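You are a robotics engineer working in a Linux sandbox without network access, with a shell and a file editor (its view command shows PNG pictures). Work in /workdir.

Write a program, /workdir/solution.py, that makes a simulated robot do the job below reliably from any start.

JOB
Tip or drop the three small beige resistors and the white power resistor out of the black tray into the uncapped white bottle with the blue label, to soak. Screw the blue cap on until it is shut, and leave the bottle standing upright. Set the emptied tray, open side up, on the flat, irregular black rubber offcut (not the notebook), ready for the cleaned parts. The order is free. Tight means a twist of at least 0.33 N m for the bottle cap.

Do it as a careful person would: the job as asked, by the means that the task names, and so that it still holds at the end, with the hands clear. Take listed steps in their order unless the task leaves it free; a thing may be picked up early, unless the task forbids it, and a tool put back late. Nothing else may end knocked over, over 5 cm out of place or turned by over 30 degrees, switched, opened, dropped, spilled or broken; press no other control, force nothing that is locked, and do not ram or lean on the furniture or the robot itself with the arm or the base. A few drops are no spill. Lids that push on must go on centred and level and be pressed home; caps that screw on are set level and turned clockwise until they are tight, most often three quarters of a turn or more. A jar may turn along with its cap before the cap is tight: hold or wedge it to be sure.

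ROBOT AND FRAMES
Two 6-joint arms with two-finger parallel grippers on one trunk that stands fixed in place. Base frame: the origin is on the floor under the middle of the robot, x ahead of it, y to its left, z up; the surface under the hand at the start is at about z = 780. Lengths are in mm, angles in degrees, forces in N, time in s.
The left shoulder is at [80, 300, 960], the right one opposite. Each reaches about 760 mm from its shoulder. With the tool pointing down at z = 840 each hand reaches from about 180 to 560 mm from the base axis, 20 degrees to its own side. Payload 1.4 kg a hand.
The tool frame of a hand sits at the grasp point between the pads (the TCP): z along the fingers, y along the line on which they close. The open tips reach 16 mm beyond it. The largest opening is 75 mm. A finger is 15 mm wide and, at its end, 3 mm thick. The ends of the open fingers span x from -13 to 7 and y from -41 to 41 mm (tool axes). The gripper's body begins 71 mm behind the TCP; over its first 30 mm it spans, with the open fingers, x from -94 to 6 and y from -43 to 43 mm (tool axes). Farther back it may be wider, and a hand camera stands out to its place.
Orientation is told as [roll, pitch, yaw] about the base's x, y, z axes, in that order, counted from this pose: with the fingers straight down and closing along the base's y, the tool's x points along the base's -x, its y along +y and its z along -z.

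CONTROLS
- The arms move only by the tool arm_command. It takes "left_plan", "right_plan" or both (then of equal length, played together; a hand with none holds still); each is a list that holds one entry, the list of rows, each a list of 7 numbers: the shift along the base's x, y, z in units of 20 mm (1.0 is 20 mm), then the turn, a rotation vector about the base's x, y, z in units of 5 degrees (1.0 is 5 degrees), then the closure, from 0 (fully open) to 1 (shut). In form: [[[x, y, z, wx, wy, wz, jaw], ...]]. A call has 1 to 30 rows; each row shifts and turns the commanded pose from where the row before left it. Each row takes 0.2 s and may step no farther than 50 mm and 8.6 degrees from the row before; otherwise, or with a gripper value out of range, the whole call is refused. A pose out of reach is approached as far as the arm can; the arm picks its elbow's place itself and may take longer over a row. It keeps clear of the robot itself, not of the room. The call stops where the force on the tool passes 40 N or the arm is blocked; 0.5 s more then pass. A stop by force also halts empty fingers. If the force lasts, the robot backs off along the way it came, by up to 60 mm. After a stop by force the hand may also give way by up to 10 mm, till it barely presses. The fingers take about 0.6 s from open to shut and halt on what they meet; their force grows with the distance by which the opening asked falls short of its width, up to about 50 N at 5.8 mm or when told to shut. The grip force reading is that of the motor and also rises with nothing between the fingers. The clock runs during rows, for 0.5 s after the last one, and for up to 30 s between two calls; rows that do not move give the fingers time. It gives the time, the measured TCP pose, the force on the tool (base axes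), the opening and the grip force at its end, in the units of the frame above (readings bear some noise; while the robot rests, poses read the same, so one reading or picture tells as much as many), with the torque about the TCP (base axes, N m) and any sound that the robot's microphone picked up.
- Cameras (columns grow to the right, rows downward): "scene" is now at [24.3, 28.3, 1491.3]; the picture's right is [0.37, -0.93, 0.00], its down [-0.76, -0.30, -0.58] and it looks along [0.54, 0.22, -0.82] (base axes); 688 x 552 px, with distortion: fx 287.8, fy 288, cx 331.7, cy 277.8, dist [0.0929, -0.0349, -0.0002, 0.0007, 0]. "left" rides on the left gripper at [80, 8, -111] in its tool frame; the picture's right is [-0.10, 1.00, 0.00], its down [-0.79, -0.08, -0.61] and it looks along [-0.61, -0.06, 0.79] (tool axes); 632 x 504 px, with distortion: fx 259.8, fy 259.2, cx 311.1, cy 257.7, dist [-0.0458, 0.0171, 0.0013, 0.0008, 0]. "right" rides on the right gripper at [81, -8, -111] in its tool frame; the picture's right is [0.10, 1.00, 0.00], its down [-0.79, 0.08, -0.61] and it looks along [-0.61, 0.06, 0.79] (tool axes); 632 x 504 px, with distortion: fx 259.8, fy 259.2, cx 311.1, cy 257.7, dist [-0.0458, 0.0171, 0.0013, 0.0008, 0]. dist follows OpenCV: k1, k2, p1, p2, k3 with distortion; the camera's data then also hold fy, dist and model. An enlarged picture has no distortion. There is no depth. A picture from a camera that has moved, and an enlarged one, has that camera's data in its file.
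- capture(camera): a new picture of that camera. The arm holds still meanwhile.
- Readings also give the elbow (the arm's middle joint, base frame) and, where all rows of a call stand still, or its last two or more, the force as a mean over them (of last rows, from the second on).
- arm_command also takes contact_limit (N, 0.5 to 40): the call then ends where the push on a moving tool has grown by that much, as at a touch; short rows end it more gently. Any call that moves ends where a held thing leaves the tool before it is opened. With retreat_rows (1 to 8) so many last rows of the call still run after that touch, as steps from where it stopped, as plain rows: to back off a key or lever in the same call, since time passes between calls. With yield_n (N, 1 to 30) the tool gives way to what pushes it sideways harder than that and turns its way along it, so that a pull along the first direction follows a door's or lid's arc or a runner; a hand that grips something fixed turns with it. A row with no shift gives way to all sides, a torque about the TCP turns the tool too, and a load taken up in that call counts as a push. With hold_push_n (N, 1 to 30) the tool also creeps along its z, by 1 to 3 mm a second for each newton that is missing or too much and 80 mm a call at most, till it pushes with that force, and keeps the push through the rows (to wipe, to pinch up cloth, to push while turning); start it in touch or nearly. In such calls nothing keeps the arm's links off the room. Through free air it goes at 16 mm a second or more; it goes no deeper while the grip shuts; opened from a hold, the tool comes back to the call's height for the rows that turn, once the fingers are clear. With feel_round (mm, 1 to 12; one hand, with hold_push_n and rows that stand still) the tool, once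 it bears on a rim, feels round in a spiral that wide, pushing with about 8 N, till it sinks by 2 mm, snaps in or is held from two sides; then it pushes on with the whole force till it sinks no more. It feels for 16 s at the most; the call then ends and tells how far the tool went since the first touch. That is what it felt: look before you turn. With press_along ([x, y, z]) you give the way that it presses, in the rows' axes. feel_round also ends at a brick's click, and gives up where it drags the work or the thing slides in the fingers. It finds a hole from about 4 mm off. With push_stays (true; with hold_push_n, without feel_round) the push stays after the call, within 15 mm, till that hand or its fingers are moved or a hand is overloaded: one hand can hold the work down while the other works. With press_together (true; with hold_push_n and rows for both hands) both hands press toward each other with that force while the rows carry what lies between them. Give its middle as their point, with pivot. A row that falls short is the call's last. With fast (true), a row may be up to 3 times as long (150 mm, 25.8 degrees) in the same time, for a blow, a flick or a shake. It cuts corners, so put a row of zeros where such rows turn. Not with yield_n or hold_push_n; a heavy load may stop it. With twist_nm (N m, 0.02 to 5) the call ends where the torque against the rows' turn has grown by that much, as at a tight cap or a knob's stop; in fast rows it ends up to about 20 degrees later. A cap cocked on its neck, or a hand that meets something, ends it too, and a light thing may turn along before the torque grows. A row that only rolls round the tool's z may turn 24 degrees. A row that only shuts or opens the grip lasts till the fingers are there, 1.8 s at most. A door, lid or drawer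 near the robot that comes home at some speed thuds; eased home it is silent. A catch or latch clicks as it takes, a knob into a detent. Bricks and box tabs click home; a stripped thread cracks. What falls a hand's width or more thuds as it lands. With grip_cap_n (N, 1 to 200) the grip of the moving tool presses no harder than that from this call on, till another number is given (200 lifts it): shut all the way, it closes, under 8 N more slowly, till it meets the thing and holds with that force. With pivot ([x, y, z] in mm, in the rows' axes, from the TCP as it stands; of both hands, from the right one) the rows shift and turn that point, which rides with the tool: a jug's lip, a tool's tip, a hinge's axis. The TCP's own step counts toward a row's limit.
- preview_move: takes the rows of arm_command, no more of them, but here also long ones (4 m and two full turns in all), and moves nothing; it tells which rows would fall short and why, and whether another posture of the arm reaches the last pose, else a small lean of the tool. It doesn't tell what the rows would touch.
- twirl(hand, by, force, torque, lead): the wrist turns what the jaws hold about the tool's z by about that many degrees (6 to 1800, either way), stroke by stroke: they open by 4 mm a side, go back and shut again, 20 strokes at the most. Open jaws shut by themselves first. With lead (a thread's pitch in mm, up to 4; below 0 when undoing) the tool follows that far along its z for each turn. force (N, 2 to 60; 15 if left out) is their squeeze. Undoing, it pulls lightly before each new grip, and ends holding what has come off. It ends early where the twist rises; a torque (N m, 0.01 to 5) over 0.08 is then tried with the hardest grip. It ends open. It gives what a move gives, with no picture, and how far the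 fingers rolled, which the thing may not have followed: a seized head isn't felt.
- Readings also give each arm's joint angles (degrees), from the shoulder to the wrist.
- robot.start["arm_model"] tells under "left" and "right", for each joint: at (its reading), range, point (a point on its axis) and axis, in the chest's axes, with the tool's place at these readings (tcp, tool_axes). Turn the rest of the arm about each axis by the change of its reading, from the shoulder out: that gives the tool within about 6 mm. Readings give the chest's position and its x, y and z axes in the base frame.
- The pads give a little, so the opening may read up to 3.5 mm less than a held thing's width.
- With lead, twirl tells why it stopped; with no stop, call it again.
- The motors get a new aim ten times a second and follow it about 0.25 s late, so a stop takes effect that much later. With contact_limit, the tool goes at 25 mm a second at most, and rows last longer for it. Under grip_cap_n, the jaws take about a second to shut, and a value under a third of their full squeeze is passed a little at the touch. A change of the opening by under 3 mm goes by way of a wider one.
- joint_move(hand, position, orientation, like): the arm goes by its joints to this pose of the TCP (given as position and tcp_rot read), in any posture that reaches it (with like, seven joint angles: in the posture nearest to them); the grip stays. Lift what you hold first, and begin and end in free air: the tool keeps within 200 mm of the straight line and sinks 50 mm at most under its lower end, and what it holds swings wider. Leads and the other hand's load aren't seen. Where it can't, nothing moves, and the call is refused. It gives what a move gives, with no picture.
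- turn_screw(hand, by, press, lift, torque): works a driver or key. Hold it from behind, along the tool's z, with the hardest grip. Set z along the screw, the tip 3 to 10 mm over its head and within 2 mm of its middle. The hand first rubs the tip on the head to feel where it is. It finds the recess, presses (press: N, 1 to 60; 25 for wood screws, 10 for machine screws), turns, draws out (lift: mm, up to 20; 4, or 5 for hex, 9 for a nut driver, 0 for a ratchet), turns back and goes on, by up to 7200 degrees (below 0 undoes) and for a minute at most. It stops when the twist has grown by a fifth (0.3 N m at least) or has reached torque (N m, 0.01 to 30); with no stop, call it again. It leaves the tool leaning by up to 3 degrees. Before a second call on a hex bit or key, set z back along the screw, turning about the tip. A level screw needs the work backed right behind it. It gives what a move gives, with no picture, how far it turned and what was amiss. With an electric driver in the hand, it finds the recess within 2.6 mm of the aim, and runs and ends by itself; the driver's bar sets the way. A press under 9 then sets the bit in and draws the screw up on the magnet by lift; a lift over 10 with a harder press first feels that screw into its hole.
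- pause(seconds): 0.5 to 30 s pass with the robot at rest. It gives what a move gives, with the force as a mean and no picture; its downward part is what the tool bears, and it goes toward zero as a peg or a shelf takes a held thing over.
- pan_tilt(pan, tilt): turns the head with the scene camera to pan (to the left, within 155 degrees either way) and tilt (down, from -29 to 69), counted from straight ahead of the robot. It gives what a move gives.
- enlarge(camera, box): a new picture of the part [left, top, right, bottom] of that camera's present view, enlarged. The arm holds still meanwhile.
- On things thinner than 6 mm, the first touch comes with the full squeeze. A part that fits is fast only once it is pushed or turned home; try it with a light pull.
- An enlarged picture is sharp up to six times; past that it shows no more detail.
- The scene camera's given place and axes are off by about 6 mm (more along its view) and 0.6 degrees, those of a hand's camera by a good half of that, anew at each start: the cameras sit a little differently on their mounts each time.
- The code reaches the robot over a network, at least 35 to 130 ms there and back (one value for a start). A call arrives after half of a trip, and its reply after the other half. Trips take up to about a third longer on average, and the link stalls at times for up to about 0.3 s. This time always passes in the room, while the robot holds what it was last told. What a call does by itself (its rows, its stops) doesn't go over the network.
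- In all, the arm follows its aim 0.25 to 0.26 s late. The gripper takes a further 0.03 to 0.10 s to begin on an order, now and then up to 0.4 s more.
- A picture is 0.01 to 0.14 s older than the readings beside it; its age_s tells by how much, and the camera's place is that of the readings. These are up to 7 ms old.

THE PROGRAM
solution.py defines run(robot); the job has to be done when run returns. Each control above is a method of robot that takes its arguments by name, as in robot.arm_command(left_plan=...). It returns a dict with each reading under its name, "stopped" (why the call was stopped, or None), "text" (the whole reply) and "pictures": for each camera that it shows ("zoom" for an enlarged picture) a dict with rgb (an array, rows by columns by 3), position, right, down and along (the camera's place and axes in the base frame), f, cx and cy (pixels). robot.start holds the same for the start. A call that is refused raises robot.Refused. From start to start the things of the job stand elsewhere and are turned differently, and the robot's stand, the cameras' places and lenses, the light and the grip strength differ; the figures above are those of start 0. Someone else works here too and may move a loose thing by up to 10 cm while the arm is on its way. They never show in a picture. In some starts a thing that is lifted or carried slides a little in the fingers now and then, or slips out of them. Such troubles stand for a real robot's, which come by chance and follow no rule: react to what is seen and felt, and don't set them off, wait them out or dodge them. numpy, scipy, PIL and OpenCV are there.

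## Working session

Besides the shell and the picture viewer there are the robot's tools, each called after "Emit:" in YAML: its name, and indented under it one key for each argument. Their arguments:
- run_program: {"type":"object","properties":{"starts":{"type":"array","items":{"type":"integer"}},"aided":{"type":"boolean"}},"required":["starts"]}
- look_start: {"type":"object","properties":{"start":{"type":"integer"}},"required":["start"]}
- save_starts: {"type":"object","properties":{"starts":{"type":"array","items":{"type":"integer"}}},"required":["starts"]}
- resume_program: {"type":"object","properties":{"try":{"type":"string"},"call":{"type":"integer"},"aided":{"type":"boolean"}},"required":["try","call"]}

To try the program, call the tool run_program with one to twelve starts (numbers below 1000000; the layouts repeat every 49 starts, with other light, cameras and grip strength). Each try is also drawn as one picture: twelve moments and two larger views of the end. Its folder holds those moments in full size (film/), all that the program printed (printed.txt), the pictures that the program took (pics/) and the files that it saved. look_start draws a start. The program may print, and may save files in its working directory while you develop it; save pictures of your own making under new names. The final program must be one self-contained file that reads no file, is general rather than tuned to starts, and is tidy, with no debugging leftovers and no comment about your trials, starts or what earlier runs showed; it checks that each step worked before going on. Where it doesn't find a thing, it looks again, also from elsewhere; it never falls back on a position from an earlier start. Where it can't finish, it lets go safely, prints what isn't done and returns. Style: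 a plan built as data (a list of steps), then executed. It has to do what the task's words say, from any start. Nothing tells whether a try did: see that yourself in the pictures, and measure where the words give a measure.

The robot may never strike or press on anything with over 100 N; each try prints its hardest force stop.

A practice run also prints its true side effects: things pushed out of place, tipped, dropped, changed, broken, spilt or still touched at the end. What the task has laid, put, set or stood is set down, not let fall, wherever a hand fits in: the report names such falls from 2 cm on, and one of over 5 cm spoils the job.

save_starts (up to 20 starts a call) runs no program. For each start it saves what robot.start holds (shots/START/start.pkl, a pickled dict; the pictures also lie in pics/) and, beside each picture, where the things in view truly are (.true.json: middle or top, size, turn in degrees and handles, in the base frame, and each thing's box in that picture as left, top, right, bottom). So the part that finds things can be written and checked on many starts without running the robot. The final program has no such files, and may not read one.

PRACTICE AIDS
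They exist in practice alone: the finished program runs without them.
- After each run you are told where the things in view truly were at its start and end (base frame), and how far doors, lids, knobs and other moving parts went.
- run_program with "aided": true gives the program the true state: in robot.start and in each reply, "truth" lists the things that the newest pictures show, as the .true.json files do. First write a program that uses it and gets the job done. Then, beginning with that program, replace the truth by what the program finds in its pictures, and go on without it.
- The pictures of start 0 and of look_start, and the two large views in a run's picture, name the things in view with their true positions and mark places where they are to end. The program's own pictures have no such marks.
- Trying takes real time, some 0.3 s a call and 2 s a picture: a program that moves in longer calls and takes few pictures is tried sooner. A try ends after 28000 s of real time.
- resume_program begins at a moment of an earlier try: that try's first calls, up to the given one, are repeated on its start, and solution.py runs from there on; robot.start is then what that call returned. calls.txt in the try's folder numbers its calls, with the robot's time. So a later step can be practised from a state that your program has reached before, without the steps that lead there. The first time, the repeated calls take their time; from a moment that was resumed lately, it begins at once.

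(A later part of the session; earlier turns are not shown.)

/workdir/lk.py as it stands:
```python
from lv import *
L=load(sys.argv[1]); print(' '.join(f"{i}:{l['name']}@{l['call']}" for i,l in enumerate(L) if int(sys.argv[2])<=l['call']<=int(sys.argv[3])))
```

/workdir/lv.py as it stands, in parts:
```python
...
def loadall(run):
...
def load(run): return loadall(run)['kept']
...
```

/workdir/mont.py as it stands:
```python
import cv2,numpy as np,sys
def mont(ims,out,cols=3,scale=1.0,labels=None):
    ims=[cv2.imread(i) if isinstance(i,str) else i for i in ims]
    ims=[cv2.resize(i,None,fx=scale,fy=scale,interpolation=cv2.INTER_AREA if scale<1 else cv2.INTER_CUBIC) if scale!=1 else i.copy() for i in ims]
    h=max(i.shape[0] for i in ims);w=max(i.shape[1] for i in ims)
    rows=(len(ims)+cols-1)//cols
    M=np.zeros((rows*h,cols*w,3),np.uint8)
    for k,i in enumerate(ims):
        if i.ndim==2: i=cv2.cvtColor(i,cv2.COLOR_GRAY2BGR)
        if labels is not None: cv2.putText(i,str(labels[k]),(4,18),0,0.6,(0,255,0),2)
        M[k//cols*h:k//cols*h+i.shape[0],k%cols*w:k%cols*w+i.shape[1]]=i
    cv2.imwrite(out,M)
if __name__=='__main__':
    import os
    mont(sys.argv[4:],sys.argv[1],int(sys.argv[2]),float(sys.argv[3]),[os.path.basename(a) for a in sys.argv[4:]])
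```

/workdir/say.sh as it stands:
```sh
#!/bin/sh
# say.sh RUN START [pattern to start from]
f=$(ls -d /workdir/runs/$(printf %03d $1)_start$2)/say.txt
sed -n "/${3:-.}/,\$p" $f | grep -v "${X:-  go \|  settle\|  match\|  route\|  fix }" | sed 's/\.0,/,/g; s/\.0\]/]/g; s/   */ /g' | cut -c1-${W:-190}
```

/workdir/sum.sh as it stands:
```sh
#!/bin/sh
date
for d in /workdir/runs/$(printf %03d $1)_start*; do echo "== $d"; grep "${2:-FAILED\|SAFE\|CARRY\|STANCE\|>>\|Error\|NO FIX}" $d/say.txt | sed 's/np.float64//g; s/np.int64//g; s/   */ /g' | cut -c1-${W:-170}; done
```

Emit:
run_program:
  starts: [1,3,4,5,6,10,12,20,31,33,34,35]
  aided: true

```text
start 1: the program ran to its end; ended at 701 s after 533 calls; force stops 0; side effects: none; picture: runs/018_start1/film.png
truly, at the start (base frame, mm): small resistor middle [423.0, -436.0, 788.0], turned 70.0 degrees; alcohol bottle middle [584.0, 4.0, 852.0], turned -153.0 degrees; small resistor middle [400.0, -428.0, 788.0], turned 70.0 degrees; small resistor middle [353.0, -410.0, 788.0], turned 70.0 degrees; power resistor middle [376.0, -419.0, 789.0], turned 70.0 degrees; screw tray middle [381.0, -421.0, 788.0], turned 70.0 degrees; antistatic rubber offcut middle [420.0, -223.0, 781.0], turned -135.0 degrees; blackened fuse middle [191.0, -757.0, 783.0], turned -35.0 degrees; glass fuse middle [127.0, -834.0, 783.0], turned -65.0 degrees; circuit board middle [233.0, -856.0, 787.0], turned -141.0 degrees; lithium cell middle [418.0, -783.0, 794.0], turned -131.0 degrees; cell tray middle [410.0, -792.0, 788.0], turned -131.0 degrees; nine volt battery middle [453.0, -551.0, 804.0], turned -147.0 degrees; lithium cell middle [435.0, -764.0, 794.0], turned -131.0 degrees; black test probe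 middle [-115.0, -865.0, 790.0], turned -132.0 degrees; solder spool middle [237.0, -1026.0, 795.0], turned -115.0 degrees
truly, at the end (base frame, mm): alcohol bottle middle [563.0, -11.0, 852.0], turned -167.0 degrees; screw tray middle [418.0, -211.0, 794.0], turned 45.0 degrees; antistatic rubber offcut middle [420.0, -223.0, 781.0], turned -135.0 degrees
Done.

start 3: the program ran to its end; ended at 292 s after 156 calls; force stops 0; side effects: none; picture: runs/018_start3/film.png
truly, at the start (base frame, mm): small resistor middle [549.0, -169.0, 788.0], turned -126.0 degrees; alcohol bottle middle [461.0, 228.0, 852.0], turned -96.0 degrees; small resistor middle [569.0, -184.0, 788.0], turned -126.0 degrees; small resistor middle [609.0, -214.0, 788.0], turned -126.0 degrees; power resistor middle [589.0, -199.0, 789.0], turned -126.0 degrees; screw tray middle [585.0, -196.0, 788.0], turned -126.0 degrees; antistatic rubber offcut middle [555.0, 53.0, 781.0], turned -90.0 degrees; bottle cap middle [620.0, 310.0, 787.0], turned -90.0 degrees; blackened fuse middle [770.0, -350.0, 783.0], turned 10.0 degrees; empty antistatic bag middle [600.0, 39.0, 784.0], turned -52.0 degrees; black test probe middle [630.0, -644.0, 790.0], turned -87.0 degrees; glass fuse middle [780.0, -450.0, 783.0], turned -20.0 degrees; red test probe middle [630.0, -671.0, 790.0], turned -87.0 degrees; nine volt battery middle [810.0, -155.0, 804.0], turned -102.0 degrees
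truly, at the end (base frame, mm): small resistor middle [549.0, -169.0, 788.0], turned -126.0 degrees; alcohol bottle middle [461.0, 228.0, 852.0], turned -96.0 degrees; small resistor middle [569.0, -184.0, 788.0], turned -126.0 degrees; small resistor middle [609.0, -214.0, 788.0], turned -126.0 degrees; power resistor middle [589.0, -199.0, 789.0], turned -126.0 degrees; screw tray middle [585.0, -196.0, 788.0], turned -126.0 degrees; antistatic rubber offcut middle [555.0, 53.0, 781.0], turned -90.0 degrees
Trying to drop the resistors into the bottle: there is no better place within reach for the tray.
Trying to drop the resistors into the bottle: there is no better place within reach for the tray.
Trying to drop the resistors into the bottle: there is no better place within reach for the tray.
Trying to drop the resistors into the bottle: there is no better place within reach for the tray.
Trying to drop the resistors into the bottle: there is no better place within reach for the tray.
Trying to drop the resistors into the bottle: there is no better place within reach for the tray.
Trying to drop the resistors into the bottle: there is no better place within reach for the tray.
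Trying to drop the resistors into the bottle: there is no better place within reach for the tray.
Trying to drop the resistors into the bottle: there is no better place within reach for the tray.
Trying to drop the resistors into the bottle: there is no better place within reach for the tray.
Trying to drop the resistors into the bottle: there is no better place within reach for the tray.
Trying to drop the resistors into the bottle: there is no better place within reach for the tray.
Trying to drop the resistors into the bottle: there is no better place within reach for the tray.
Trying to drop the resistors into the bottle: there is no better place within reach for the tray.
Not done: drop the resistors into the bottle; lay the cap on the bottle; screw the cap tight; set the tray on the rubber offcut; leave the bottle upright where it stood.

start 4: the program ran to its end; ended at 720 s after 575 calls; force stops 0; side effects: none; picture: runs/018_start4/film.png
truly, at the start (base frame, mm): small resistor middle [507.0, -113.0, 788.0], turned -144.0 degrees; alcohol bottle middle [431.0, 299.0, 852.0], turned 26.0 degrees; small resistor middle [522.0, -133.0, 788.0], turned -144.0 degrees; small resistor middle [552.0, -173.0, 788.0], turned -144.0 degrees; power resistor middle [537.0, -153.0, 789.0], turned -144.0 degrees; screw tray middle [534.0, -149.0, 788.0], turned -144.0 degrees; antistatic rubber offcut middle [455.0, 91.0, 781.0], turned -90.0 degrees; bottle cap middle [520.0, 260.0, 787.0], turned -90.0 degrees; empty antistatic bag middle [500.0, 77.0, 784.0], turned -52.0 degrees; blackened fuse middle [670.0, -400.0, 783.0], turned 10.0 degrees; marker pen middle [695.0, 223.0, 789.0], turned 28.0 degrees; nine volt battery middle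 [710.0, -117.0, 804.0], turned -102.0 degrees; notebook middle [770.0, 413.0, 786.0], turned -77.0 degrees; circuit board middle [770.0, -440.0, 787.0], turned -96.0 degrees; pliers middle [773.0, 131.0, 788.0], turned 18.0 degrees; black test probe middle [530.0, -694.0, 790.0], turned -87.0 degrees
truly, at the end (base frame, mm): alcohol bottle middle [417.0, 289.0, 852.0], turned 26.0 degrees; screw tray middle [447.0, 102.0, 794.0], turned -91.0 degrees; antistatic rubber offcut middle [455.0, 91.0, 781.0], turned -90.0 degrees
truly, parts that move: spray button slides from 0 (shut) to 6 (open) mm: -0 at the start, -0 to -0 on the way, -0 at the end
Trying to drop the resistors into the bottle: the left hand was stopped: stopped in row 7 (left hand): the held thing left the tool; the commanded pose is now the measured one.
Done.

start 5: the program ran to its end; ended at 684 s after 503 calls; force stops 0; side effects: none; picture: runs/018_start5/film.png
truly, at the start (base frame, mm): small resistor middle [547.0, -151.0, 788.0], turned 114.0 degrees; alcohol bottle middle [470.0, 182.0, 852.0], turned 115.0 degrees; small resistor middle [524.0, -162.0, 788.0], turned 114.0 degrees; small resistor middle [479.0, -182.0, 788.0], turned 114.0 degrees; power resistor middle [501.0, -172.0, 789.0], turned 114.0 degrees; screw tray middle [506.0, -170.0, 788.0], turned 114.0 degrees; antistatic rubber offcut middle [462.0, -12.0, 781.0], turned -90.0 degrees; bottle cap middle [570.0, 210.0, 787.0], turned -90.0 degrees; empty antistatic bag middle [507.0, -26.0, 784.0], turned -52.0 degrees; nine volt battery middle [717.0, -220.0, 804.0], turned -102.0 degrees; marker pen middle [702.0, 120.0, 789.0], turned 28.0 degrees; notebook middle [777.0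, 310.0, 786.0], turned -77.0 degrees; cross screwdriver middle [787.0, -90.0, 795.0], turned -28.0 degrees
truly, at the end (base frame, mm): alcohol bottle middle [470.0, 184.0, 852.0], turned 115.0 degrees; screw tray middle [452.0, -2.0, 794.0], turned 90.0 degrees; antistatic rubber offcut middle [462.0, -12.0, 781.0], turned -90.0 degrees
Trying to drop the resistors into the bottle: the small resistor is no longer seen where it was.
Done.

start 6: the program ran to its end; ended at 775 s after 600 calls; force stops 0; side effects: none; picture: runs/018_start6/film.png
truly, at the start (base frame, mm): small resistor middle [520.0, -132.0, 788.0], turned 178.0 degrees; alcohol bottle middle [276.0, 206.0, 852.0], turned -143.0 degrees; small resistor middle [519.0, -157.0, 788.0], turned 178.0 degrees; small resistor middle [517.0, -207.0, 788.0], turned 178.0 degrees; power resistor middle [518.0, -182.0, 789.0], turned 178.0 degrees; screw tray middle [518.0, -177.0, 788.0], turned 178.0 degrees; antistatic rubber offcut middle [355.0, 15.0, 781.0], turned -90.0 degrees; bottle cap middle [420.0, 110.0, 787.0], turned -90.0 degrees; nine volt battery middle [610.0, -193.0, 804.0], turned -102.0 degrees; marker pen middle [595.0, 147.0, 789.0], turned 28.0 degrees; notebook middle [670.0, 337.0, 786.0], turned -77.0 degrees; empty antistatic bag middle [400.0, 1.0, 784.0], turned -52.0 degrees; blackened fuse middle [570.0, -550.0, 783.0], turned 10.0 degrees; lithium cell middle [747.0, -383.0, 794.0], turned -86.0 degrees; cross screwdriver middle [680.0, -63.0, 795.0], turned -28.0 degrees; lithium cell middle [749.0, -408.0, 794.0], turned -86.0 degrees
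truly, at the end (base frame, mm): alcohol bottle middle [295.0, 194.0, 852.0], turned -150.0 degrees; screw tray middle [347.0, 26.0, 794.0], turned 90.0 degrees; antistatic rubber offcut middle [355.0, 15.0, 781.0], turned -90.0 degrees
truly, parts that move: spray button slides from 0 (shut) to 6 (open) mm: -0 at the start, -0 to -0 on the way, -0 at the end
Done.

start 10: the program ran to its end; ended at 451 s after 326 calls; force stops 0; side effects: none; picture: runs/018_start10/film.png
truly, at the start (base frame, mm): alcohol bottle middle [513.0, -100.0, 852.0], turned -2.0 degrees; small resistor middle [223.0, -392.0, 788.0], turned -82.0 degrees; small resistor middle [272.0, -385.0, 788.0], turned -82.0 degrees; power resistor middle [247.0, -389.0, 789.0], turned -82.0 degrees; screw tray middle [243.0, -390.0, 788.0], turned -82.0 degrees; antistatic rubber offcut middle [350.0, -222.0, 781.0], turned -135.0 degrees; empty antistatic bag middle [372.0, -265.0, 784.0], turned -97.0 degrees; bottle cap middle [481.0, -184.0, 787.0], turned -135.0 degrees; marker pen middle [613.0, -299.0, 789.0], turned -17.0 degrees; cross screwdriver middle [525.0, -508.0, 795.0], turned -73.0 degrees; nine volt battery middle [383.0, -550.0, 804.0], turned -147.0 degrees; notebook middle [800.0, -218.0, 786.0], turned -122.0 degrees; insulating tape middle [574.0, -670.0, 789.0], turned -135.0 degrees
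truly, at the end (base frame, mm): small resistor middle [198.0, -396.0, 788.0], turned -82.0 degrees; alcohol bottle middle [466.0, -73.0, 852.0], turned -2.0 degrees; small resistor middle [223.0, -392.0, 788.0], turned -82.0 degrees; small resistor middle [272.0, -385.0, 788.0], turned -82.0 degrees; power resistor middle [247.0, -389.0, 789.0], turned -82.0 degrees; screw tray middle [243.0, -390.0, 788.0], turned -82.0 degrees; antistatic rubber offcut middle [350.0, -222.0, 781.0], turned -135.0 degrees; circuit board middle [163.0, -856.0, 787.0], turned -141.0 degrees
truly, parts that move: spray button slides from 0 (shut) to 6 (open) mm: -0 at the start, -0 to -0 on the way, -0 at the end
Trying to drop the resistors into the bottle: the fingers did not get down beside the bottle.
Trying to drop the resistors into the bottle: the tray is no longer seen where it was.
Trying to drop the resistors into the bottle: the tray is no longer seen where it was.
Trying to drop the resistors into the bottle: the tray is no longer seen where it was.
Trying to drop the resistors into the bottle: the tray is no longer seen where it was.
Trying to drop the resistors into the bottle: the tray is no longer seen where it was.
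Trying to drop the resistors into the bottle: the tray is no longer seen where it was.
Trying to drop the resistors into the bottle: the tray is no longer seen where it was.
Trying to drop the resistors into the bottle: the tray is no longer seen where it was.
Trying to drop the resistors into the bottle: the tray is no longer seen where it was.
Trying to drop the resistors into the bottle: the tray is no longer seen where it was.
Trying to drop the resistors into the bottle: the tray is no longer seen where it was.
Trying to drop the resistors into the bottle: the tray is no longer seen where it was.
Trying to drop the resistors into the bottle: the tray is no longer seen where it was.
Not done: drop the resistors into the bottle; lay the cap on the bottle; screw the cap tight; set the tray on the rubber offcut; leave the bottle upright where it stood.

start 12: the program ran to its end; ended at 948 s after 670 calls; force stops 0; side effects: none; picture: runs/018_start12/film.png
truly, at the start (base frame, mm): small resistor middle [475.0, -390.0, 788.0], turned -15.0 degrees; alcohol bottle middle [504.0, 89.0, 852.0], turned 78.0 degrees; small resistor middle [482.0, -366.0, 788.0], turned -15.0 degrees; small resistor middle [495.0, -318.0, 788.0], turned -15.0 degrees; power resistor middle [488.0, -342.0, 789.0], turned -15.0 degrees; screw tray middle [487.0, -347.0, 788.0], turned -15.0 degrees; antistatic rubber offcut middle [455.0, -103.0, 781.0], turned -90.0 degrees; bottle cap middle [520.0, 160.0, 787.0], turned -90.0 degrees; black test probe middle [530.0, -794.0, 790.0], turned -87.0 degrees; red test probe middle [530.0, -821.0, 790.0], turned -87.0 degrees; notebook middle [770.0, 219.0, 786.0], turned -77.0 degrees; marker pen middle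 [695.0, 29.0, 789.0], turned 28.0 degrees; empty antistatic bag middle [500.0, -117.0, 784.0], turned -52.0 degrees
truly, at the end (base frame, mm): alcohol bottle middle [466.0, 54.0, 852.0], turned 78.0 degrees; power resistor middle [447.0, -9.0, 785.0], turned 124.0 degrees; screw tray middle [485.0, -351.0, 788.0], turned -15.0 degrees; antistatic rubber offcut middle [455.0, -103.0, 781.0], turned -90.0 degrees
Trying to drop the resistors into the bottle: the right hand was stopped: forced drop.
Trying to drop the resistors into the bottle: the right camera does not see the bottle where it was.
Trying to drop the resistors into the bottle: the right camera does not see the bottle where it was.
Trying to drop the resistors into the bottle: the small resistor is no longer seen where it was.
Trying to drop the resistors into the bottle: the small resistor is no longer seen where it was.
Trying to drop the resistors into the bottle: the fingers shut to 0.9 mm instead of holding the small resistor.
Trying to drop the resistors into the bottle: the small resistor is no longer seen where it was.
Trying to drop the resistors into the bottle: the small resistor is no longer seen where it was.
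Trying to drop the resistors into the bottle: the fingers did not get down beside the small resistor.
Trying to drop the resistors into the bottle: the small resistor is no longer seen where it was.
Trying to drop the resistors into the bottle: the small resistor is no longer seen where it was.
Not done: drop the resistors into the bottle; lay the cap on the bottle; screw the cap tight; set the tray on the rubber offcut; leave the bottle upright where it stood.

start 20: the program ran to its end; ended at 330 s after 211 calls; force stops 0; side effects: none; picture: runs/018_start20/film.png
truly, at the start (base frame, mm): small resistor middle [176.0, -532.0, 788.0], turned -79.0 degrees; alcohol bottle middle [441.0, -82.0, 852.0], turned -123.0 degrees; small resistor middle [201.0, -527.0, 788.0], turned -79.0 degrees; small resistor middle [250.0, -517.0, 788.0], turned -79.0 degrees; power resistor middle [226.0, -522.0, 789.0], turned -79.0 degrees; screw tray middle [221.0, -523.0, 788.0], turned -79.0 degrees; antistatic rubber offcut middle [300.0, -343.0, 781.0], turned -135.0 degrees; nine volt battery middle [333.0, -671.0, 804.0], turned -147.0 degrees; blackened fuse middle [120.0, -827.0, 783.0], turned -35.0 degrees; lithium cell middle [364.0, -834.0, 794.0], turned -131.0 degrees; lithium cell middle [348.0, -853.0, 794.0], turned -131.0 degrees; cell tray middle [339.0, -863.0, 788.0], turned -131.0 degrees; cross screwdriver middle [474.0, -629.0, 795.0], turned -73.0 degrees; empty antistatic bag middle [321.0, -385.0, 784.0], turned -97.0 degrees; circuit board middle [163.0, -926.0, 787.0], turned -141.0 degrees; glass fuse middle [57.0, -905.0, 783.0], turned -65.0 degrees
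truly, at the end (base frame, mm): small resistor middle [176.0, -532.0, 788.0], turned -79.0 degrees; alcohol bottle middle [441.0, -82.0, 852.0], turned -123.0 degrees; small resistor middle [201.0, -527.0, 788.0], turned -79.0 degrees; small resistor middle [250.0, -517.0, 788.0], turned -79.0 degrees; power resistor middle [226.0, -522.0, 789.0], turned -79.0 degrees; screw tray middle [221.0, -523.0, 788.0], turned -79.0 degrees; antistatic rubber offcut middle [300.0, -343.0, 781.0], turned -135.0 degrees
Trying to find the things and calibrate the hands: the tray is not to be seen.
Trying to find the things and calibrate the hands: the tray is not to be seen.
Trying to find the things and calibrate the hands: the tray is not to be seen.
Not done: find the things and calibrate the hands; drop the resistors into the bottle; lay the cap on the bottle; screw the cap tight; set the tray on the rubber offcut; leave the bottle upright where it stood.

start 31: the program ran to its end; ended at 774 s after 604 calls; force stops 0; side effects: none; picture: runs/018_start31/film.png
truly, at the start (base frame, mm): small resistor middle [591.0, -165.0, 788.0], turned 72.0 degrees; alcohol bottle middle [548.0, 302.0, 852.0], turned 33.0 degrees; small resistor middle [567.0, -157.0, 788.0], turned 72.0 degrees; small resistor middle [520.0, -142.0, 788.0], turned 72.0 degrees; power resistor middle [543.0, -149.0, 789.0], turned 72.0 degrees; screw tray middle [548.0, -151.0, 788.0], turned 72.0 degrees; antistatic rubber offcut middle [505.0, 53.0, 781.0], turned -90.0 degrees; bottle cap middle [570.0, 160.0, 787.0], turned -90.0 degrees; empty antistatic bag middle [550.0, 39.0, 784.0], turned -52.0 degrees; marker pen middle [745.0, 185.0, 789.0], turned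 28.0 degrees; blackened fuse middle [720.0, -500.0, 783.0], turned 10.0 degrees; nine volt battery middle [760.0, -155.0, 804.0], turned -102.0 degrees; notebook middle [820.0, 375.0, 786.0], turned -77.0 degrees
truly, at the end (base frame, mm): alcohol bottle middle [525.0, 294.0, 852.0], turned 26.0 degrees; screw tray middle [497.0, 62.0, 794.0], turned 90.0 degrees; antistatic rubber offcut middle [505.0, 53.0, 781.0], turned -90.0 degrees
truly, parts that move: spray button slides from 0 (shut) to 6 (open) mm: -0 at the start, -0 to -0 on the way, -0 at the end
Done.

start 33: the program ran to its end; ended at 687 s after 523 calls; force stops 0; side effects: none; picture: runs/018_start33/film.png
truly, at the start (base frame, mm): small resistor middle [420.0, 32.0, 788.0], turned 150.0 degrees; alcohol bottle middle [481.0, 389.0, 852.0], turned -48.0 degrees; small resistor middle [407.0, 10.0, 788.0], turned 150.0 degrees; small resistor middle [382.0, -33.0, 788.0], turned 150.0 degrees; power resistor middle [394.0, -11.0, 789.0], turned 150.0 degrees; screw tray middle [397.0, -7.0, 788.0], turned 150.0 degrees; antistatic rubber offcut middle [455.0, 160.0, 781.0], turned -90.0 degrees; bottle cap middle [520.0, 260.0, 787.0], turned -90.0 degrees; empty antistatic bag middle [500.0, 146.0, 784.0], turned -52.0 degrees; blackened fuse middle [670.0, -400.0, 783.0], turned 10.0 degrees; marker pen middle [695.0, 292.0, 789.0], turned 28.0 degrees; pliers middle [773.0, 200.0, 788.0], turned 18.0 degrees; circuit board middle [770.0, -440.0, 787.0], turned -96.0 degrees; nine volt battery middle [710.0, -48.0, 804.0], turned -102.0 degrees; notebook middle [770.0, 482.0, 786.0], turned -77.0 degrees; cross screwdriver middle [780.0, 82.0, 795.0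], turned -28.0 degrees
truly, at the end (base frame, mm): alcohol bottle middle [477.0, 362.0, 852.0], turned -53.0 degrees; screw tray middle [444.0, 172.0, 793.0], turned 90.0 degrees; antistatic rubber offcut middle [455.0, 160.0, 781.0], turned -90.0 degrees
truly, parts that move: spray button slides from 0 (shut) to 6 (open) mm: -0 at the start, -0 to -0 on the way, -0 at the end
Done.

start 34: the program ran to its end; ended at 817 s after 597 calls; force stops 0; side effects: none; picture: runs/018_start34/film.png
truly, at the start (base frame, mm): small resistor middle [414.0, -163.0, 788.0], turned -41.0 degrees; alcohol bottle middle [540.0, 287.0, 852.0], turned 120.0 degrees; small resistor middle [431.0, -144.0, 788.0], turned -41.0 degrees; small resistor middle [464.0, -106.0, 788.0], turned -41.0 degrees; power resistor middle [447.0, -125.0, 789.0], turned -41.0 degrees; screw tray middle [444.0, -129.0, 788.0], turned -41.0 degrees; antistatic rubber offcut middle [455.0, 67.0, 781.0], turned -90.0 degrees; bottle cap middle [520.0, 210.0, 787.0], turned -90.0 degrees; empty antistatic bag middle [500.0, 53.0, 784.0], turned -52.0 degrees; marker pen middle [695.0, 199.0, 789.0], turned 28.0 degrees; nine volt battery middle [710.0, -141.0, 804.0], turned -102.0 degrees; glass fuse middle [680.0, -550.0, 783.0], turned -20.0 degrees; notebook middle [770.0, 389.0, 786.0], turned -77.0 degrees; pliers middle [773.0, 107.0, 788.0], turned 18.0 degrees
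truly, at the end (base frame, mm): alcohol bottle middle [520.0, 274.0, 852.0], turned 109.0 degrees; screw tray middle [447.0, 81.0, 793.0], turned -90.0 degrees; antistatic rubber offcut middle [455.0, 67.0, 781.0], turned -90.0 degrees
truly, parts that move: spray button slides from 0 (shut) to 6 (open) mm: -0 at the start, -0 to -0 on the way, -0 at the end
Trying to drop the resistors into the bottle: the fingers did not get down beside the power resistor.
Done.

start 35: the program ran to its end; ended at 1170 s after 890 calls; force stops 0; side effects: none; picture: runs/018_start35/film.png
truly, at the start (base frame, mm): small resistor middle [505.0, -141.0, 788.0], turned -165.0 degrees; alcohol bottle middle [382.0, 150.0, 852.0], turned 89.0 degrees; small resistor middle [512.0, -165.0, 788.0], turned -165.0 degrees; small resistor middle [525.0, -213.0, 788.0], turned -165.0 degrees; power resistor middle [518.0, -189.0, 789.0], turned -165.0 degrees; screw tray middle [517.0, -184.0, 788.0], turned -165.0 degrees; antistatic rubber offcut middle [405.0, 54.0, 781.0], turned -90.0 degrees; bottle cap middle [470.0, 210.0, 787.0], turned -90.0 degrees; empty antistatic bag middle [450.0, 40.0, 784.0], turned -52.0 degrees; marker pen middle [645.0, 186.0, 789.0], turned 28.0 degrees; nine volt battery middle [660.0, -154.0, 804.0], turned -102.0 degrees; notebook middle [720.0, 376.0, 786.0], turned -77.0 degrees; glass fuse middle [630.0, -550.0, 783.0], turned -20.0 degrees; pliers middle [723.0, 94.0, 788.0], turned 18.0 degrees; lithium cell middle [797.0, -283.0, 794.0], turned -86.0 degrees; lithium cell middle [799.0, -308.0, 794.0], turned -86.0 degrees
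truly, at the end (base frame, mm): alcohol bottle middle [359.0, 190.0, 852.0], turned 77.0 degrees; power resistor middle [362.0, 272.0, 785.0], turned 142.0 degrees; screw tray middle [396.0, 68.0, 793.0], turned -89.0 degrees; antistatic rubber offcut middle [405.0, 55.0, 781.0], turned -90.0 degrees
Trying to drop the resistors into the bottle: the right arm does not reach [345. 173. 952.].
Trying to drop the resistors into the bottle: the fingers did not get down beside the small resistor.
Trying to drop the resistors into the bottle: the right hand was stopped: forced drop.
Trying to drop the resistors into the bottle: the fingers did not get down beside the small resistor.
Trying to drop the resistors into the bottle: the fingers did not get down beside the small resistor.
Trying to drop the resistors into the bottle: there is no better place within reach for the small resistor.
Trying to drop the resistors into the bottle: the fingers did not get down beside the small resistor.
Done.
```

```bash
cd /workdir && W=130 ./sum.sh 18 "END\|FAILED\|SAFE\|Error"
```

```text
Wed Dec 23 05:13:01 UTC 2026
== /workdir/runs/018_start1
[533] 05:03:44 68 END
== /workdir/runs/018_start10
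[86] FAILED the fingers did not get down beside the bottle
[135] FAILED the tray is no longer seen where it was
[151] FAILED the tray is no longer seen where it was
[165] FAILED the tray is no longer seen where it was
[177] FAILED the tray is no longer seen where it was
[193] FAILED the tray is no longer seen where it was
[211] FAILED the tray is no longer seen where it was
[225] FAILED the tray is no longer seen where it was
[237] FAILED the tray is no longer seen where it was
[253] FAILED the tray is no longer seen where it was
[267] FAILED the tray is no longer seen where it was
[284] FAILED the tray is no longer seen where it was
[302] FAILED the tray is no longer seen where it was
[320] FAILED the tray is no longer seen where it was
[326] 04:56:23 98 END
== /workdir/runs/018_start12
[128] FAILED the right hand was stopped: forced drop
[167] FAILED the right camera does not see the bottle where it was
[259] FAILED the right camera does not see the bottle where it was
[276] FAILED the small resistor is no longer seen where it was
[417] FAILED the small resistor is no longer seen where it was
[470] FAILED the fingers shut to 0.9 mm instead of holding the small resistor
[498] FAILED the small resistor is no longer seen where it was
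[524] FAILED the small resistor is no longer seen where it was
[568] FAILED the fingers did not get down beside the small resistor
[597] FAILED the small resistor is no longer seen where it was
[641] FAILED the small resistor is no longer seen where it was
[669] 05:08:07 188 END
== /workdir/runs/018_start20
[109] FAILED the tray is not to be seen
[160] FAILED the tray is not to be seen
[211] FAILED the tray is not to be seen
[211] 04:52:43 84 END
== /workdir/runs/018_start3
[75] FAILED there is no better place within reach for the tray
[81] FAILED there is no better place within reach for the tray
[87] FAILED there is no better place within reach for the tray
[93] FAILED there is no better place within reach for the tray
[99] FAILED there is no better place within reach for the tray
[105] FAILED there is no better place within reach for the tray
[111] FAILED there is no better place within reach for the tray
[117] FAILED there is no better place within reach for the tray
[123] FAILED there is no better place within reach for the tray
[129] FAILED there is no better place within reach for the tray
[135] FAILED there is no better place within reach for the tray
[141] FAILED there is no better place within reach for the tray
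[147] FAILED there is no better place within reach for the tray
[153] FAILED there is no better place within reach for the tray
[156] 04:54:31 194 END
== /workdir/runs/018_start31
[604] 05:09:40 87 END
== /workdir/runs/018_start33
[523] 05:09:29 80 END
== /workdir/runs/018_start34
[147] FAILED the fingers did not get down beside the power resistor
[597] 05:10:31 101 END
== /workdir/runs/018_start35
[242] FAILED the right arm does not reach [345. 173. 952.]
[273] FAILED the fingers did not get down beside the small resistor
[307] FAILED the right hand was stopped: forced drop
[494] FAILED the fingers did not get down beside the small resistor
[544] FAILED the fingers did not get down beside the small resistor
[570] FAILED there is no better place within reach for the small resistor
[616] FAILED the fingers did not get down beside the small resistor
[889] 05:12:15 179 END
== /workdir/runs/018_start4
[88] FAILED the left hand was stopped: stopped in row 7 (left hand): the held thing left the tool; the commanded pose is now the m
[575] 05:07:56 83 END
== /workdir/runs/018_start5
[222] FAILED the small resistor is no longer seen where it was
[503] 05:01:21 78 END
== /workdir/runs/018_start6
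[600] 05:04:22 87 END
```

```bash
cd /workdir && W=150 X="  go \|  settle\|  route\|   T \|dark\|resistor .*Fit\|LOOSE\|found\|examine scene\|  >>" ./say.sh 18 12 "^\[1[0-9][0-9]\]" | awk -F'[][]' '$2<=170 || ($2>=245 && $2<=277)' | cut -c1-120 | head -70
```

```text
[102] TRUTH [('alcohol', [466, 54, 852], 78, 0), ('bottle ', [520, 160, 787], -90, 0), ('empty a', [500, -117, 784], -52
[110] match 0.84 [0, 0, 0]
[110] fix right [ 2.4 -0.7 1.4 0.3 -0.1 -0. ]
[111] examine right power resistor [ 0.1 0.1 0.4 -0.4 0.1 0.2] 0.99
[117] match 0.83 [0, 0, 0]
[117] fix right [-0.3 0.3 -1.4 0. -0. 0. ]
[118] examine right power resistor [-0.2 0.4 0.3 -0.3 0.1 -0. ] 1.0
[122] gripped power resistor 9.0 37.4 [ 0.3 -0.2 0.7 0. 0.2 0.3]
[124] in hand 9.0 [-1.2 -0.1 12.4] [ 1. -0.1 0.1 0. 1. 0. ] 1.0
[128] FAILED the right hand was stopped: forced drop
[135] 04:49:01 25 ACT drop the resistors into the bottle
[141] match 0.83 [0, 0, 0]
[141] fix right [ 0.3 -0.4 1.2 -0.1 -0.1 -0. ]
[142] examine right small resistor [ 0.2 0.3 0.2 -0.3 0.1 0.1] 1.0
[148] match 0.83 [0, 0, 0]
[148] fix right [-0. -0. 0.2 0.1 -0. 0.1]
[149] examine right small resistor [-0.2 -0.3 0.3 -0.3 0.1 -0.1] 1.0
[156] gripped small resistor 7.8 42.1 [-1.7 0.1 -0.4 -0.1 0.3 0.5]
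[158] in hand 7.8 [ 7.6 0. 11.9] [ 0.9 0. -1.9 0.1 4.2 0.3] 0.97
[164] gauge bottle [-31. -32.9 -12.8 0.1 -0.3 0. ] 0.72
[167] gauge bottle [10.8 5.6 7.8 -0.3 0.6 -0. ] 0.29
[167] FAILED the right camera does not see the bottle where it was
[248] gripped small resistor 8.1 37.9 [-0.1 -0.1 1.1 -0.1 -0.3 0.1]
[250] in hand 8.1 [6.7 0.1 9.6] [ 1.7 0.1 -2.9 0.2 3.1 0.2] 1.0
[256] gauge bottle [-24. -39.9 -9.7 -0. -0.3 0. ] 0.78
[259] gauge bottle [-6.4 1.4 6.2 0.2 -0.2 0. ] 0.25
[259] FAILED the right camera does not see the bottle where it was
[269] 04:53:57 44 ACT drop the resistors into the bottle
[275] match 0.83 [0, 0, 0]
[275] fix right [-0.3 -0.2 0.3 -0. 0.1 -0.1]
[276] examine right small resistor [0. 0. 0. 0. 0. 0.] 0.0
[276] FAILED the small resistor is no longer seen where it was
```

```bash
cd /workdir && grep -h "gauge bottle" runs/018_*/say.txt | python -c "
import sys,re,numpy as np
R=[list(map(float,re.sub(r'[][]',' ',l.split('bottle')[1]).split())) for l in sys.stdin]
R=np.array(R); d=np.linalg.norm(R[:,:3],axis=1); print(len(R),np.histogram(d,[0,2,5,10,15,20,30,40,60])[0], np.histogram(R[:,6],[0,.3,.45,.55,.65,.75,1.01])[0])"; sed -n '/^\[15[89]\]/,/^\[168\]/p' runs/018_start12/say.txt | sed 's/   */ /g'| cut -c1-110 | head -20; grep " fix right" runs/018_start12/say.txt | head -5; python lk.py 18.12 160 168;  python lk.py 18.12 272 277; python lk.py 18.12 490 500
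```

```text
298 [237  37  21   1   0   0   0   2] [  2   0   0   0  18 278]
[158] in hand 7.8 [ 7.6 0. 11.9] [ 0.9 0. -1.9 0.1 4.2 0.3] 0.97
[160] examine scene bottle [-0.5 -0.2 0.7 -0.3 -0. 0. ] 0.86
[160] route right 10 -3.0 [ 45.4 16.4 142.2 -80. 140.8 -3.9]
[161] route right 0 -15.62 [ 57.9 29. 122.1 -74.9 153.3 -6.6]
[164] gauge bottle [-31. -32.9 -12.8 0.1 -0.3 0. ] 0.72
[165] go [ 1.1 0.6 3.7 0.6 -0.5 -0.3]
[167] gauge bottle [10.8 5.6 7.8 -0.3 0.6 -0. ] 0.29
[167] FAILED the right camera does not see the bottle where it was
[168] go [ 0.1 -0.2 -0.9 0.3 0.1 0.4]
[48]    fix right [ 0.9 -0.8  0.5  1.5  4.   1.1]
[51]    fix right [ 1.7  2.2 -1.3  0.8  0.4  0.2]
[54]    fix right [ 1.3  0.8 -2.8 -0.6 -0.2  0.1]
[110]    fix right [ 2.4 -0.7  1.4  0.3 -0.1 -0. ]
[117]    fix right [-0.3  0.3 -1.4  0.  -0.   0. ]
66:bottle@160 67:bottle@164 68:bottle@167
107:wide@275 108:small resistor@276
215:scene@490 216:bottle@491 217:ground@492 218:wide@497 219:small resistor@498
```

```bash
cd /workdir && python lv.py 18.12 3 0.7 67 68 107 108 218 219
```

```text
(no output)
```

View /workdir/v/a.png

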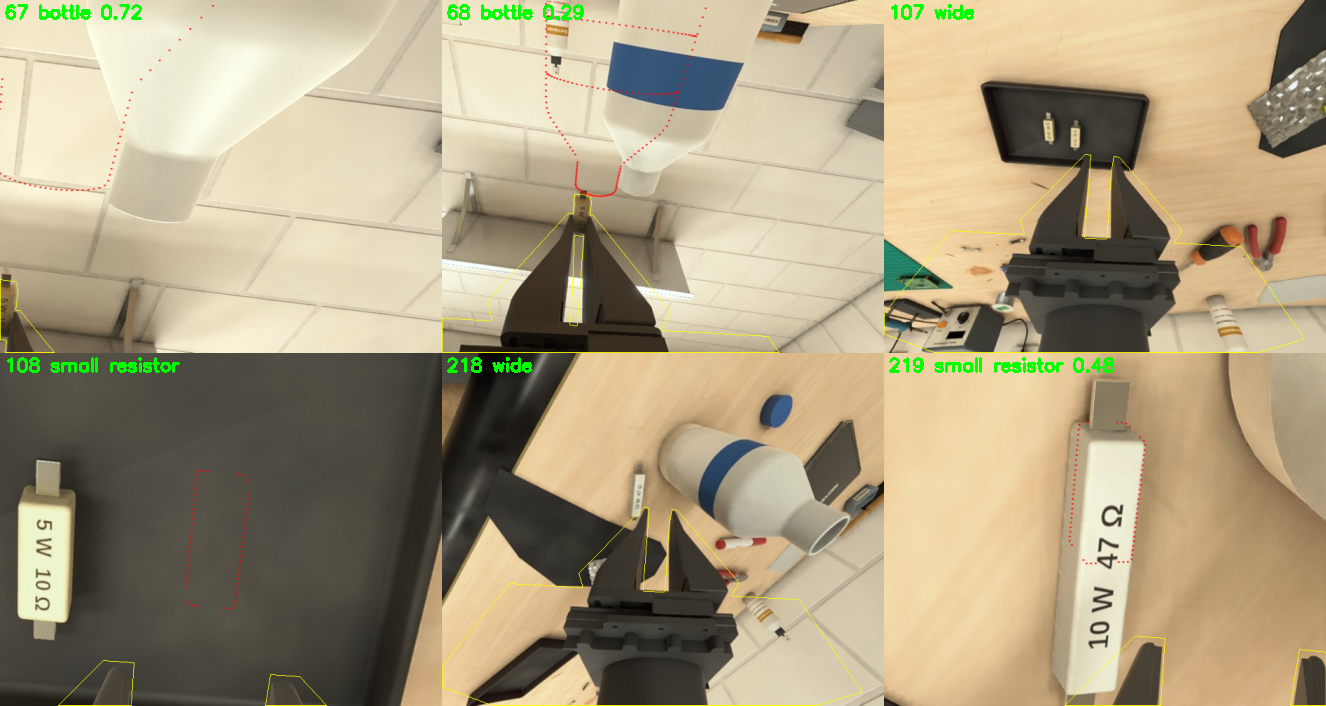

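```bash
cd /workdir && cat > hist.py <<'E'
from lv import *
# hist.py RUN.START pattern [from to]: prints truth of things when it changes
D=loadall(sys.argv[1]); last=None
a,b=(int(sys.argv[3]),int(sys.argv[4])) if len(sys.argv)>3 else (0,9999)
for i,(n,kw,r) in enumerate(D['log'],1):
    if 'truth' in r and a<=i<=b and (n=='capture' or os.environ.get('ALL')):
        cur=sorted((t['name'][:5],*map(int,t['centre']),int(t['yaw']),t['tilt']) for t in r['truth'] if any(k in t['name'] for k in sys.argv[2].split(',')))
        if cur!=last and cur: print(i,kw.get('camera','')[:1],round(r.get('time_s',0)),' | '.join(' '.join(map(str,c)) for c in cur)); last=cur
E
python hist.py 18.12 resistor 100 470; echo; python hist.py 18.5 resistor 190 240; echo; python hist.py 18.35 resistor 100 700; grep "^\[269\].*Fit" runs/018_start12/say.txt | cut -c1-150
```

```text
105 s 0 power 488 -342 789 -15 0 | small 475 -390 788 -15 0 | small 482 -366 788 -15 0 | small 495 -318 788 -15 0
125 s 0 power 490 -342 817 -15 0 | small 475 -390 788 -15 0 | small 482 -366 788 -15 0 | small 495 -318 788 -15 0
133 s 0 power 447 -9 785 124 0 | small 475 -390 788 -15 0 | small 482 -366 788 -15 0 | small 495 -318 788 -15 0
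159 s 0 power 447 -9 785 124 0 | small 475 -390 788 -15 0 | small 482 -366 788 -15 0 | small 497 -318 815 -16 0
175 s 0 power 447 -9 785 124 0 | small 475 -390 788 -15 0 | small 482 -366 788 -15 0 | small 495 -316 788 -15 0
201 s 0 power 447 -9 785 124 0 | small 478 -391 815 -15 0 | small 483 -366 788 -15 0 | small 495 -316 788 -15 0
229 s 0 power 447 -9 785 124 0 | small 477 52 788 -56 0 | small 483 -366 788 -15 0 | small 495 -316 788 -15 0
251 s 0 power 447 -9 785 124 0 | small 477 52 788 -56 0 | small 481 -369 788 -15 0 | small 496 -315 815 -17 2
267 s 0 power 447 -9 785 124 0 | small 477 52 788 -56 0 | small 481 -368 788 -15 0 | small 497 -313 788 -15 0
275 r 0 power 447 -9 785 124 0 | small 477 52 788 -56 0 | small 481 -368 788 -15 0 | small 494 -343 788 -16 0
302 s 0 power 447 -9 785 124 0 | small 477 52 788 -56 0 | small 480 -367 814 -16 1 | small 494 -343 788 -16 0
346 s 0 power 447 -9 785 124 0 | small 457 48 788 -107 180 | small 477 52 788 -56 0 | small 494 -343 788 -16 0
368 s 0 power 447 -9 785 124 0 | small 457 48 788 -107 180 | small 477 52 788 -56 0 | small 496 -343 815 -17 0
392 s 0 power 447 -9 785 124 0 | small 455 49 788 -102 180 | small 468 45 788 -76 180 | small 478 53 788 -57 0
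441 l 0 power 447 -9 785 124 0

192 s 0 power 461 173 813 -130 116 | small 485 190 788 -74 180 | small 527 -161 818 115 1 | small 551 -150 788 115 0
212 s 0 power 461 173 813 -129 115 | small 464 194 788 176 90 | small 488 191 788 -65 180 | small 551 -150 788 115 0
221 r 0 power 461 173 813 -129 115 | small 464 194 788 176 90 | small 488 191 788 -65 180 | small 509 -177 788 113 0

104 l 0 power 518 -189 789 -165 0 | small 505 -141 788 -165 0 | small 512 -165 788 -165 0 | small 525 -213 788 -165 0
129 s 0 power 519 -189 812 -165 0 | small 505 -141 788 -165 0 | small 512 -165 788 -165 0 | small 525 -213 788 -165 0
200 s 0 power 362 272 785 142 90 | small 505 -141 788 -165 0 | small 512 -165 788 -165 0 | small 525 -213 788 -165 0
227 s 0 power 362 272 785 142 90 | small 500 -142 812 -164 1 | small 511 -165 788 -165 0 | small 525 -213 788 -165 0
253 s 0 power 362 272 785 142 90 | small 510 -136 788 -165 0 | small 512 -165 788 -165 0 | small 525 -213 788 -165 0
278 s 0 power 362 272 785 142 90 | small 510 -136 788 -164 0 | small 512 -165 788 -165 0 | small 525 -213 788 -165 0
305 s 0 power 362 272 785 142 90 | small 514 -135 788 -165 0 | small 515 -164 816 -165 1 | small 528 -212 788 -165 0
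312 s 0 power 362 272 785 142 90 | small 407 -15 784 114 90 | small 514 -135 788 -165 0 | small 528 -212 788 -165 0
345 r 0 power 362 272 785 142 90 | small 407 -15 784 114 90 | small 502 -136 801 -165 1 | small 515 -214 801 -165 1
356 s 0 power 362 272 785 142 90 | small 407 -15 784 114 90 | small 503 -136 788 -173 0 | small 518 -212 788 -165 0
381 s 0 power 362 272 785 142 90 | small 407 -15 784 114 90 | small 503 -134 788 -172 0 | small 521 -211 812 -164 1
401 s 0 power 362 272 785 142 90 | small 347 191 788 -61 90 | small 407 -15 784 114 90 | small 503 -134 788 -172 0
430 s 0 power 362 272 785 142 90 | small 347 191 788 -61 90 | small 407 -15 784 114 90 | small 504 -133 823 -173 0
450 s 0 power 362 272 785 142 90 | small 347 191 788 -61 90 | small 364 193 793 24 155 | small 407 -15 784 114 90
471 l 0 power 362 272 785 142 90 | small 364 193 793 24 155 | small 407 -15 784 114 90
484 r 0 power 362 272 785 142 90 | small 407 -15 784 114 90
661 s 0 power 362 272 785 142 90 | small 406 -15 810 114 90
685 s 0 power 362 272 785 142 90 | small 368 175 788 44 90
[269]    resistor small resistor 1.0 Fit(pose=<[ 499.9 -314.7  788.4] x[-0.97, 0.26, 0.0] z[0.0, -0.0, 1.0]>, support=0.9838709677419355)
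[269]    resistor small resistor 1.0 Fit(pose=<[ 485.1 -369.7  788.5] x[-0.97, 0.26, 0.0] z[0.0, -0.0, 1.0]>, support=0.9833333333333333)
```

```bash
cd /workdir && sed -n '/^\[129\]/,/^\[199\]/p' runs/018_start35/say.txt | grep -v "settle\|dark" | sed 's/   */ /g; s/power resistor//'| cut -c1-110 | head -60; ALL=1 python hist.py 18.35 power,alcohol 180 200
```

```text
180  231 alcoh 355 187 852 86 0 | power 361 203 984 60 101
183  233 alcoh 355 187 852 86 0 | power 360 206 976 57 99
186  235 alcoh 355 187 852 86 0 | power 361 204 969 55 98
187  236 alcoh 355 187 852 86 0 | power 361 204 970 54 98
188  237 alcoh 355 187 852 86 0 | power 359 206 970 56 99
189  238 alcoh 355 187 852 86 0 | power 360 205 971 56 99
190  238 alcoh 355 187 852 86 0 | power 361 205 972 52 99
193  242 alcoh 355 187 852 86 0 | power 359 206 963 58 99
194  243 alcoh 355 187 852 86 0 | power 360 206 963 58 99
196  244 alcoh 355 187 852 86 0 | power 362 272 785 142 90
```

```bash
cd /workdir && cat > rng.sh <<'E'
#!/bin/sh
# rng.sh RUN START from to [exclude]
awk -F'[][]' -v a=$3 -v b=$4 '$2>=a && $2<=b' /workdir/runs/$(printf %03d $1)_start$2/say.txt | grep -v "${5:-settle\|dark\|match}" | sed 's/   */ /g; s/ resistor//; s/np.float64//g; s/np.int64//g; s/\.0,/,/g; s/\.0\]/]/g' | cut -c1-${W:-110}
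E
chmod +x rng.sh; ./rng.sh 18 35 127 197 "settle\|dark\|match\|COMP" | head -70
```

```text
[127] go [-1.8 -0.5 4.6 0.1 0.1 -0. ]
[128] in hand 9.0 [-0.8 -0.2 12.8] [ 0.9 -0.2 -0.5 0. 1. -0. ] 0.98
[130] examine scene bottle [-0.6 -0.1 0.7 -0.2 0. 0. ] 0.74
[130] route right 9 -3.0 [ 40. 12.4 141.4 -71.2 71.6 -3.6]
[131] route right 0 -13.85 [ 57.3 20.3 129.9 -67.6 88.8 -3.8]
[134] gauge bottle [ 1.5 -1.7 3. -0.1 -0.3 -0. ] 1.0
[135] go [-0.1 -0.2 4. 0.3 -0.3 -0.1]
[137] gauge bottle [-0.2 0.7 0.5 -0.1 0. 0. ] 0.96
[138] in hand 9.0 [ 2.1 -0.9 8.1] [ 2.8 -0.7 -4.7 0.3 -0.7 -0.1] 0.82
[138] off [ 1.7 5.2 7.4 -0.4 0.1 -0.1]
[146] gauge bottle [0.3 0.1 0.3 0.1 0.1 0. ] 0.98
[147] in hand 9.0 [ 3.7 -1.3 6.8] [ 1.6 -0.4 -1.3 0.1 6.8 -0.2] 0.89
[147] off [ 0.3 0.6 1.1 4.6 -3.2 -0. ]
[148] go [ 0.5 0.4 -0.2 0. 0.1 0.1]
[150] gauge bottle [-0.2 -0.4 0.3 0. -0. -0. ] 0.98
[150] off [-0.3 0.2 -0. -0. 0.2 0.1]
[151] go [-0.2 -0.2 -8. -1.2 0.7 0.1]
[153] gauge bottle [-0.5 0.2 -0. 0. 0.1 0. ] 0.99
[153] off in [-0.4 -0.2 -8.1 -1.1 0.8 0.1] 9.0
[154] go [ 0.5 0.3 -0.8 -0.5 0. 0.1]
[156] gauge bottle [ 0.4 0.4 1.3 0. -0.2 -0. ] 0.98
[157] in hand 9.0 [ 5. -1.6 4.4] [ 1.3 -0.3 -2.3 0.1 1.6 -0.2] 0.93
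[157] off [ 1.2 2.6 1.7 0.9 -1. -0. ]
[165] gauge bottle [ 1. -0.4 -0.7 -0. -0.1 -0. ] 0.98
[166] in hand 9.0 [ 7.3 -2.1 0.8] [ 2.3 -0.6 -3.6 0.1 2.7 -0.2] 0.72
[166] off [ 0.9 2.9 1.9 2.4 -1.3 -0. ]
[170] gauge bottle [-0.6 0.7 0.3 0.1 -0. -0. ] 0.99
[171] in hand 9.0 [ 8.8 -2.3 -0.8] [ 1.5 -0.2 -1.6 0.1 0. -0.1] 0.85
[171] off [-0.2 1.4 3.8 0.2 -0.4 -0. ]
[174] gauge bottle [ 0.9 -0.1 0.1 0. -0.2 0. ] 0.95
[175] in hand 9.0 [14.4 -3.1 -7. ] [ 5.7 -0.8 -6.1 0.2 -0.6 -0.4] 0.84
[175] off [ 1.9 4.8 6.2 -0.9 0.4 -0.5]
[181] gauge bottle [-0.5 0.5 0.1 0.1 0.1 -0. ] 0.92
[182] in hand 9.0 [16.3 -3.1 -8.2] [ 1.8 -0. -1.2 0.1 -1.8 0.1] 0.86
[182] off [ 0.5 1. 0.3 -1.9 0.6 -0.7]
[183] go [ 1.3 -1.3 -3.1 -0.4 0.1 -0.2]
[185] gauge bottle [-0. 0.1 -1. 0.1 -0.1 0. ] 1.0
[185] off [ 1. -1.5 -3.9 -0.3 0. -0.2]
[192] gauge bottle [ 0.5 -0.1 0.6 -0. -0. 0. ] 0.99
[192] off [ 0.3 -0.4 0.3 0.5 0.5 0.4]
[193] go [ 1.2 -1.1 0.9 -0.3 -0.2 -0.1]
[195] gauge bottle [ 0.4 -1.2 -0.6 -0. 0.3 0. ] 0.99
[195] off in [ 2. -2.1 0.6 -0.2 0. 0. ] 9.0
[197] route right 0 -20.81 [62.6 0. 85. 60. 90. 0. ]
```

```bash
cd /workdir && python lk.py 18.35 127 195; python - <<'E'
from lv import *
L=load('18.35'); ks=[i for i,l in enumerate(L) if l['name']=='held' and 127<=l['call']<=195]
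os.system('python lv.py 18.35 4 0.55 '+' '.join(map(str,ks)))
E
./rng.sh 18 35 127 197 | grep COMP
```

```text
57:held@128 58:scene@129 59:bottle@130 60:bottle@134 61:bottle@137 62:held@138 63:bottle@146 64:held@147 65:bottle@150 66:bottle@153 67:bottle@156 68:held@157 69:bottle@165 70:held@166 71:bottle@170 72:held@171 73:bottle@174 74:held@175 75:bottle@181 76:held@182 77:bottle@185 78:bottle@192 79:bottle@195
[138] COMPARE power true [-0.9 -0.5 34. ] true-seen [4.3 0.3 2.4] 90 0
[147] COMPARE power true [ 5.3 0.9 41. ] true-seen [6.2 0.6 3.8] 91 0
[150] COMPARE power true [ 5.3 0.9 32. ] true-seen [5.3 0.9 5. ] 97 0
[153] COMPARE power true [ 5.3 0.9 32. ] true-seen [4.8 1. 5.2] 98 0
[157] COMPARE power true [ 4.8 1.7 44. ] true-seen [7.6 1.6 6.9] 97 0
[166] COMPARE power true [ 7. 1.9 47. ] true-seen [10.3 2.1 10. ] 99 0
[171] COMPARE power true [10.6 1.8 47. ] true-seen [11.9 2. 11.8] 101 0
[175] COMPARE power true [11. 3.1 52. ] true-seen [15.9 3.1 19.3] 102 0
[182] COMPARE power true [16.8 3. 59. ] true-seen [17.4 2.3 20.6] 101 0
[185] COMPARE power true [18.8 5.5 51. ] true-seen [18.1 3.2 20.1] 99 0
[192] COMPARE power true [18.5 4.4 47. ] true-seen [18.5 3.4 20.2] 99 0
[195] COMPARE power true [18.8 5.6 38. ] true-seen [18. 2.4 20.1] 99 0
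```

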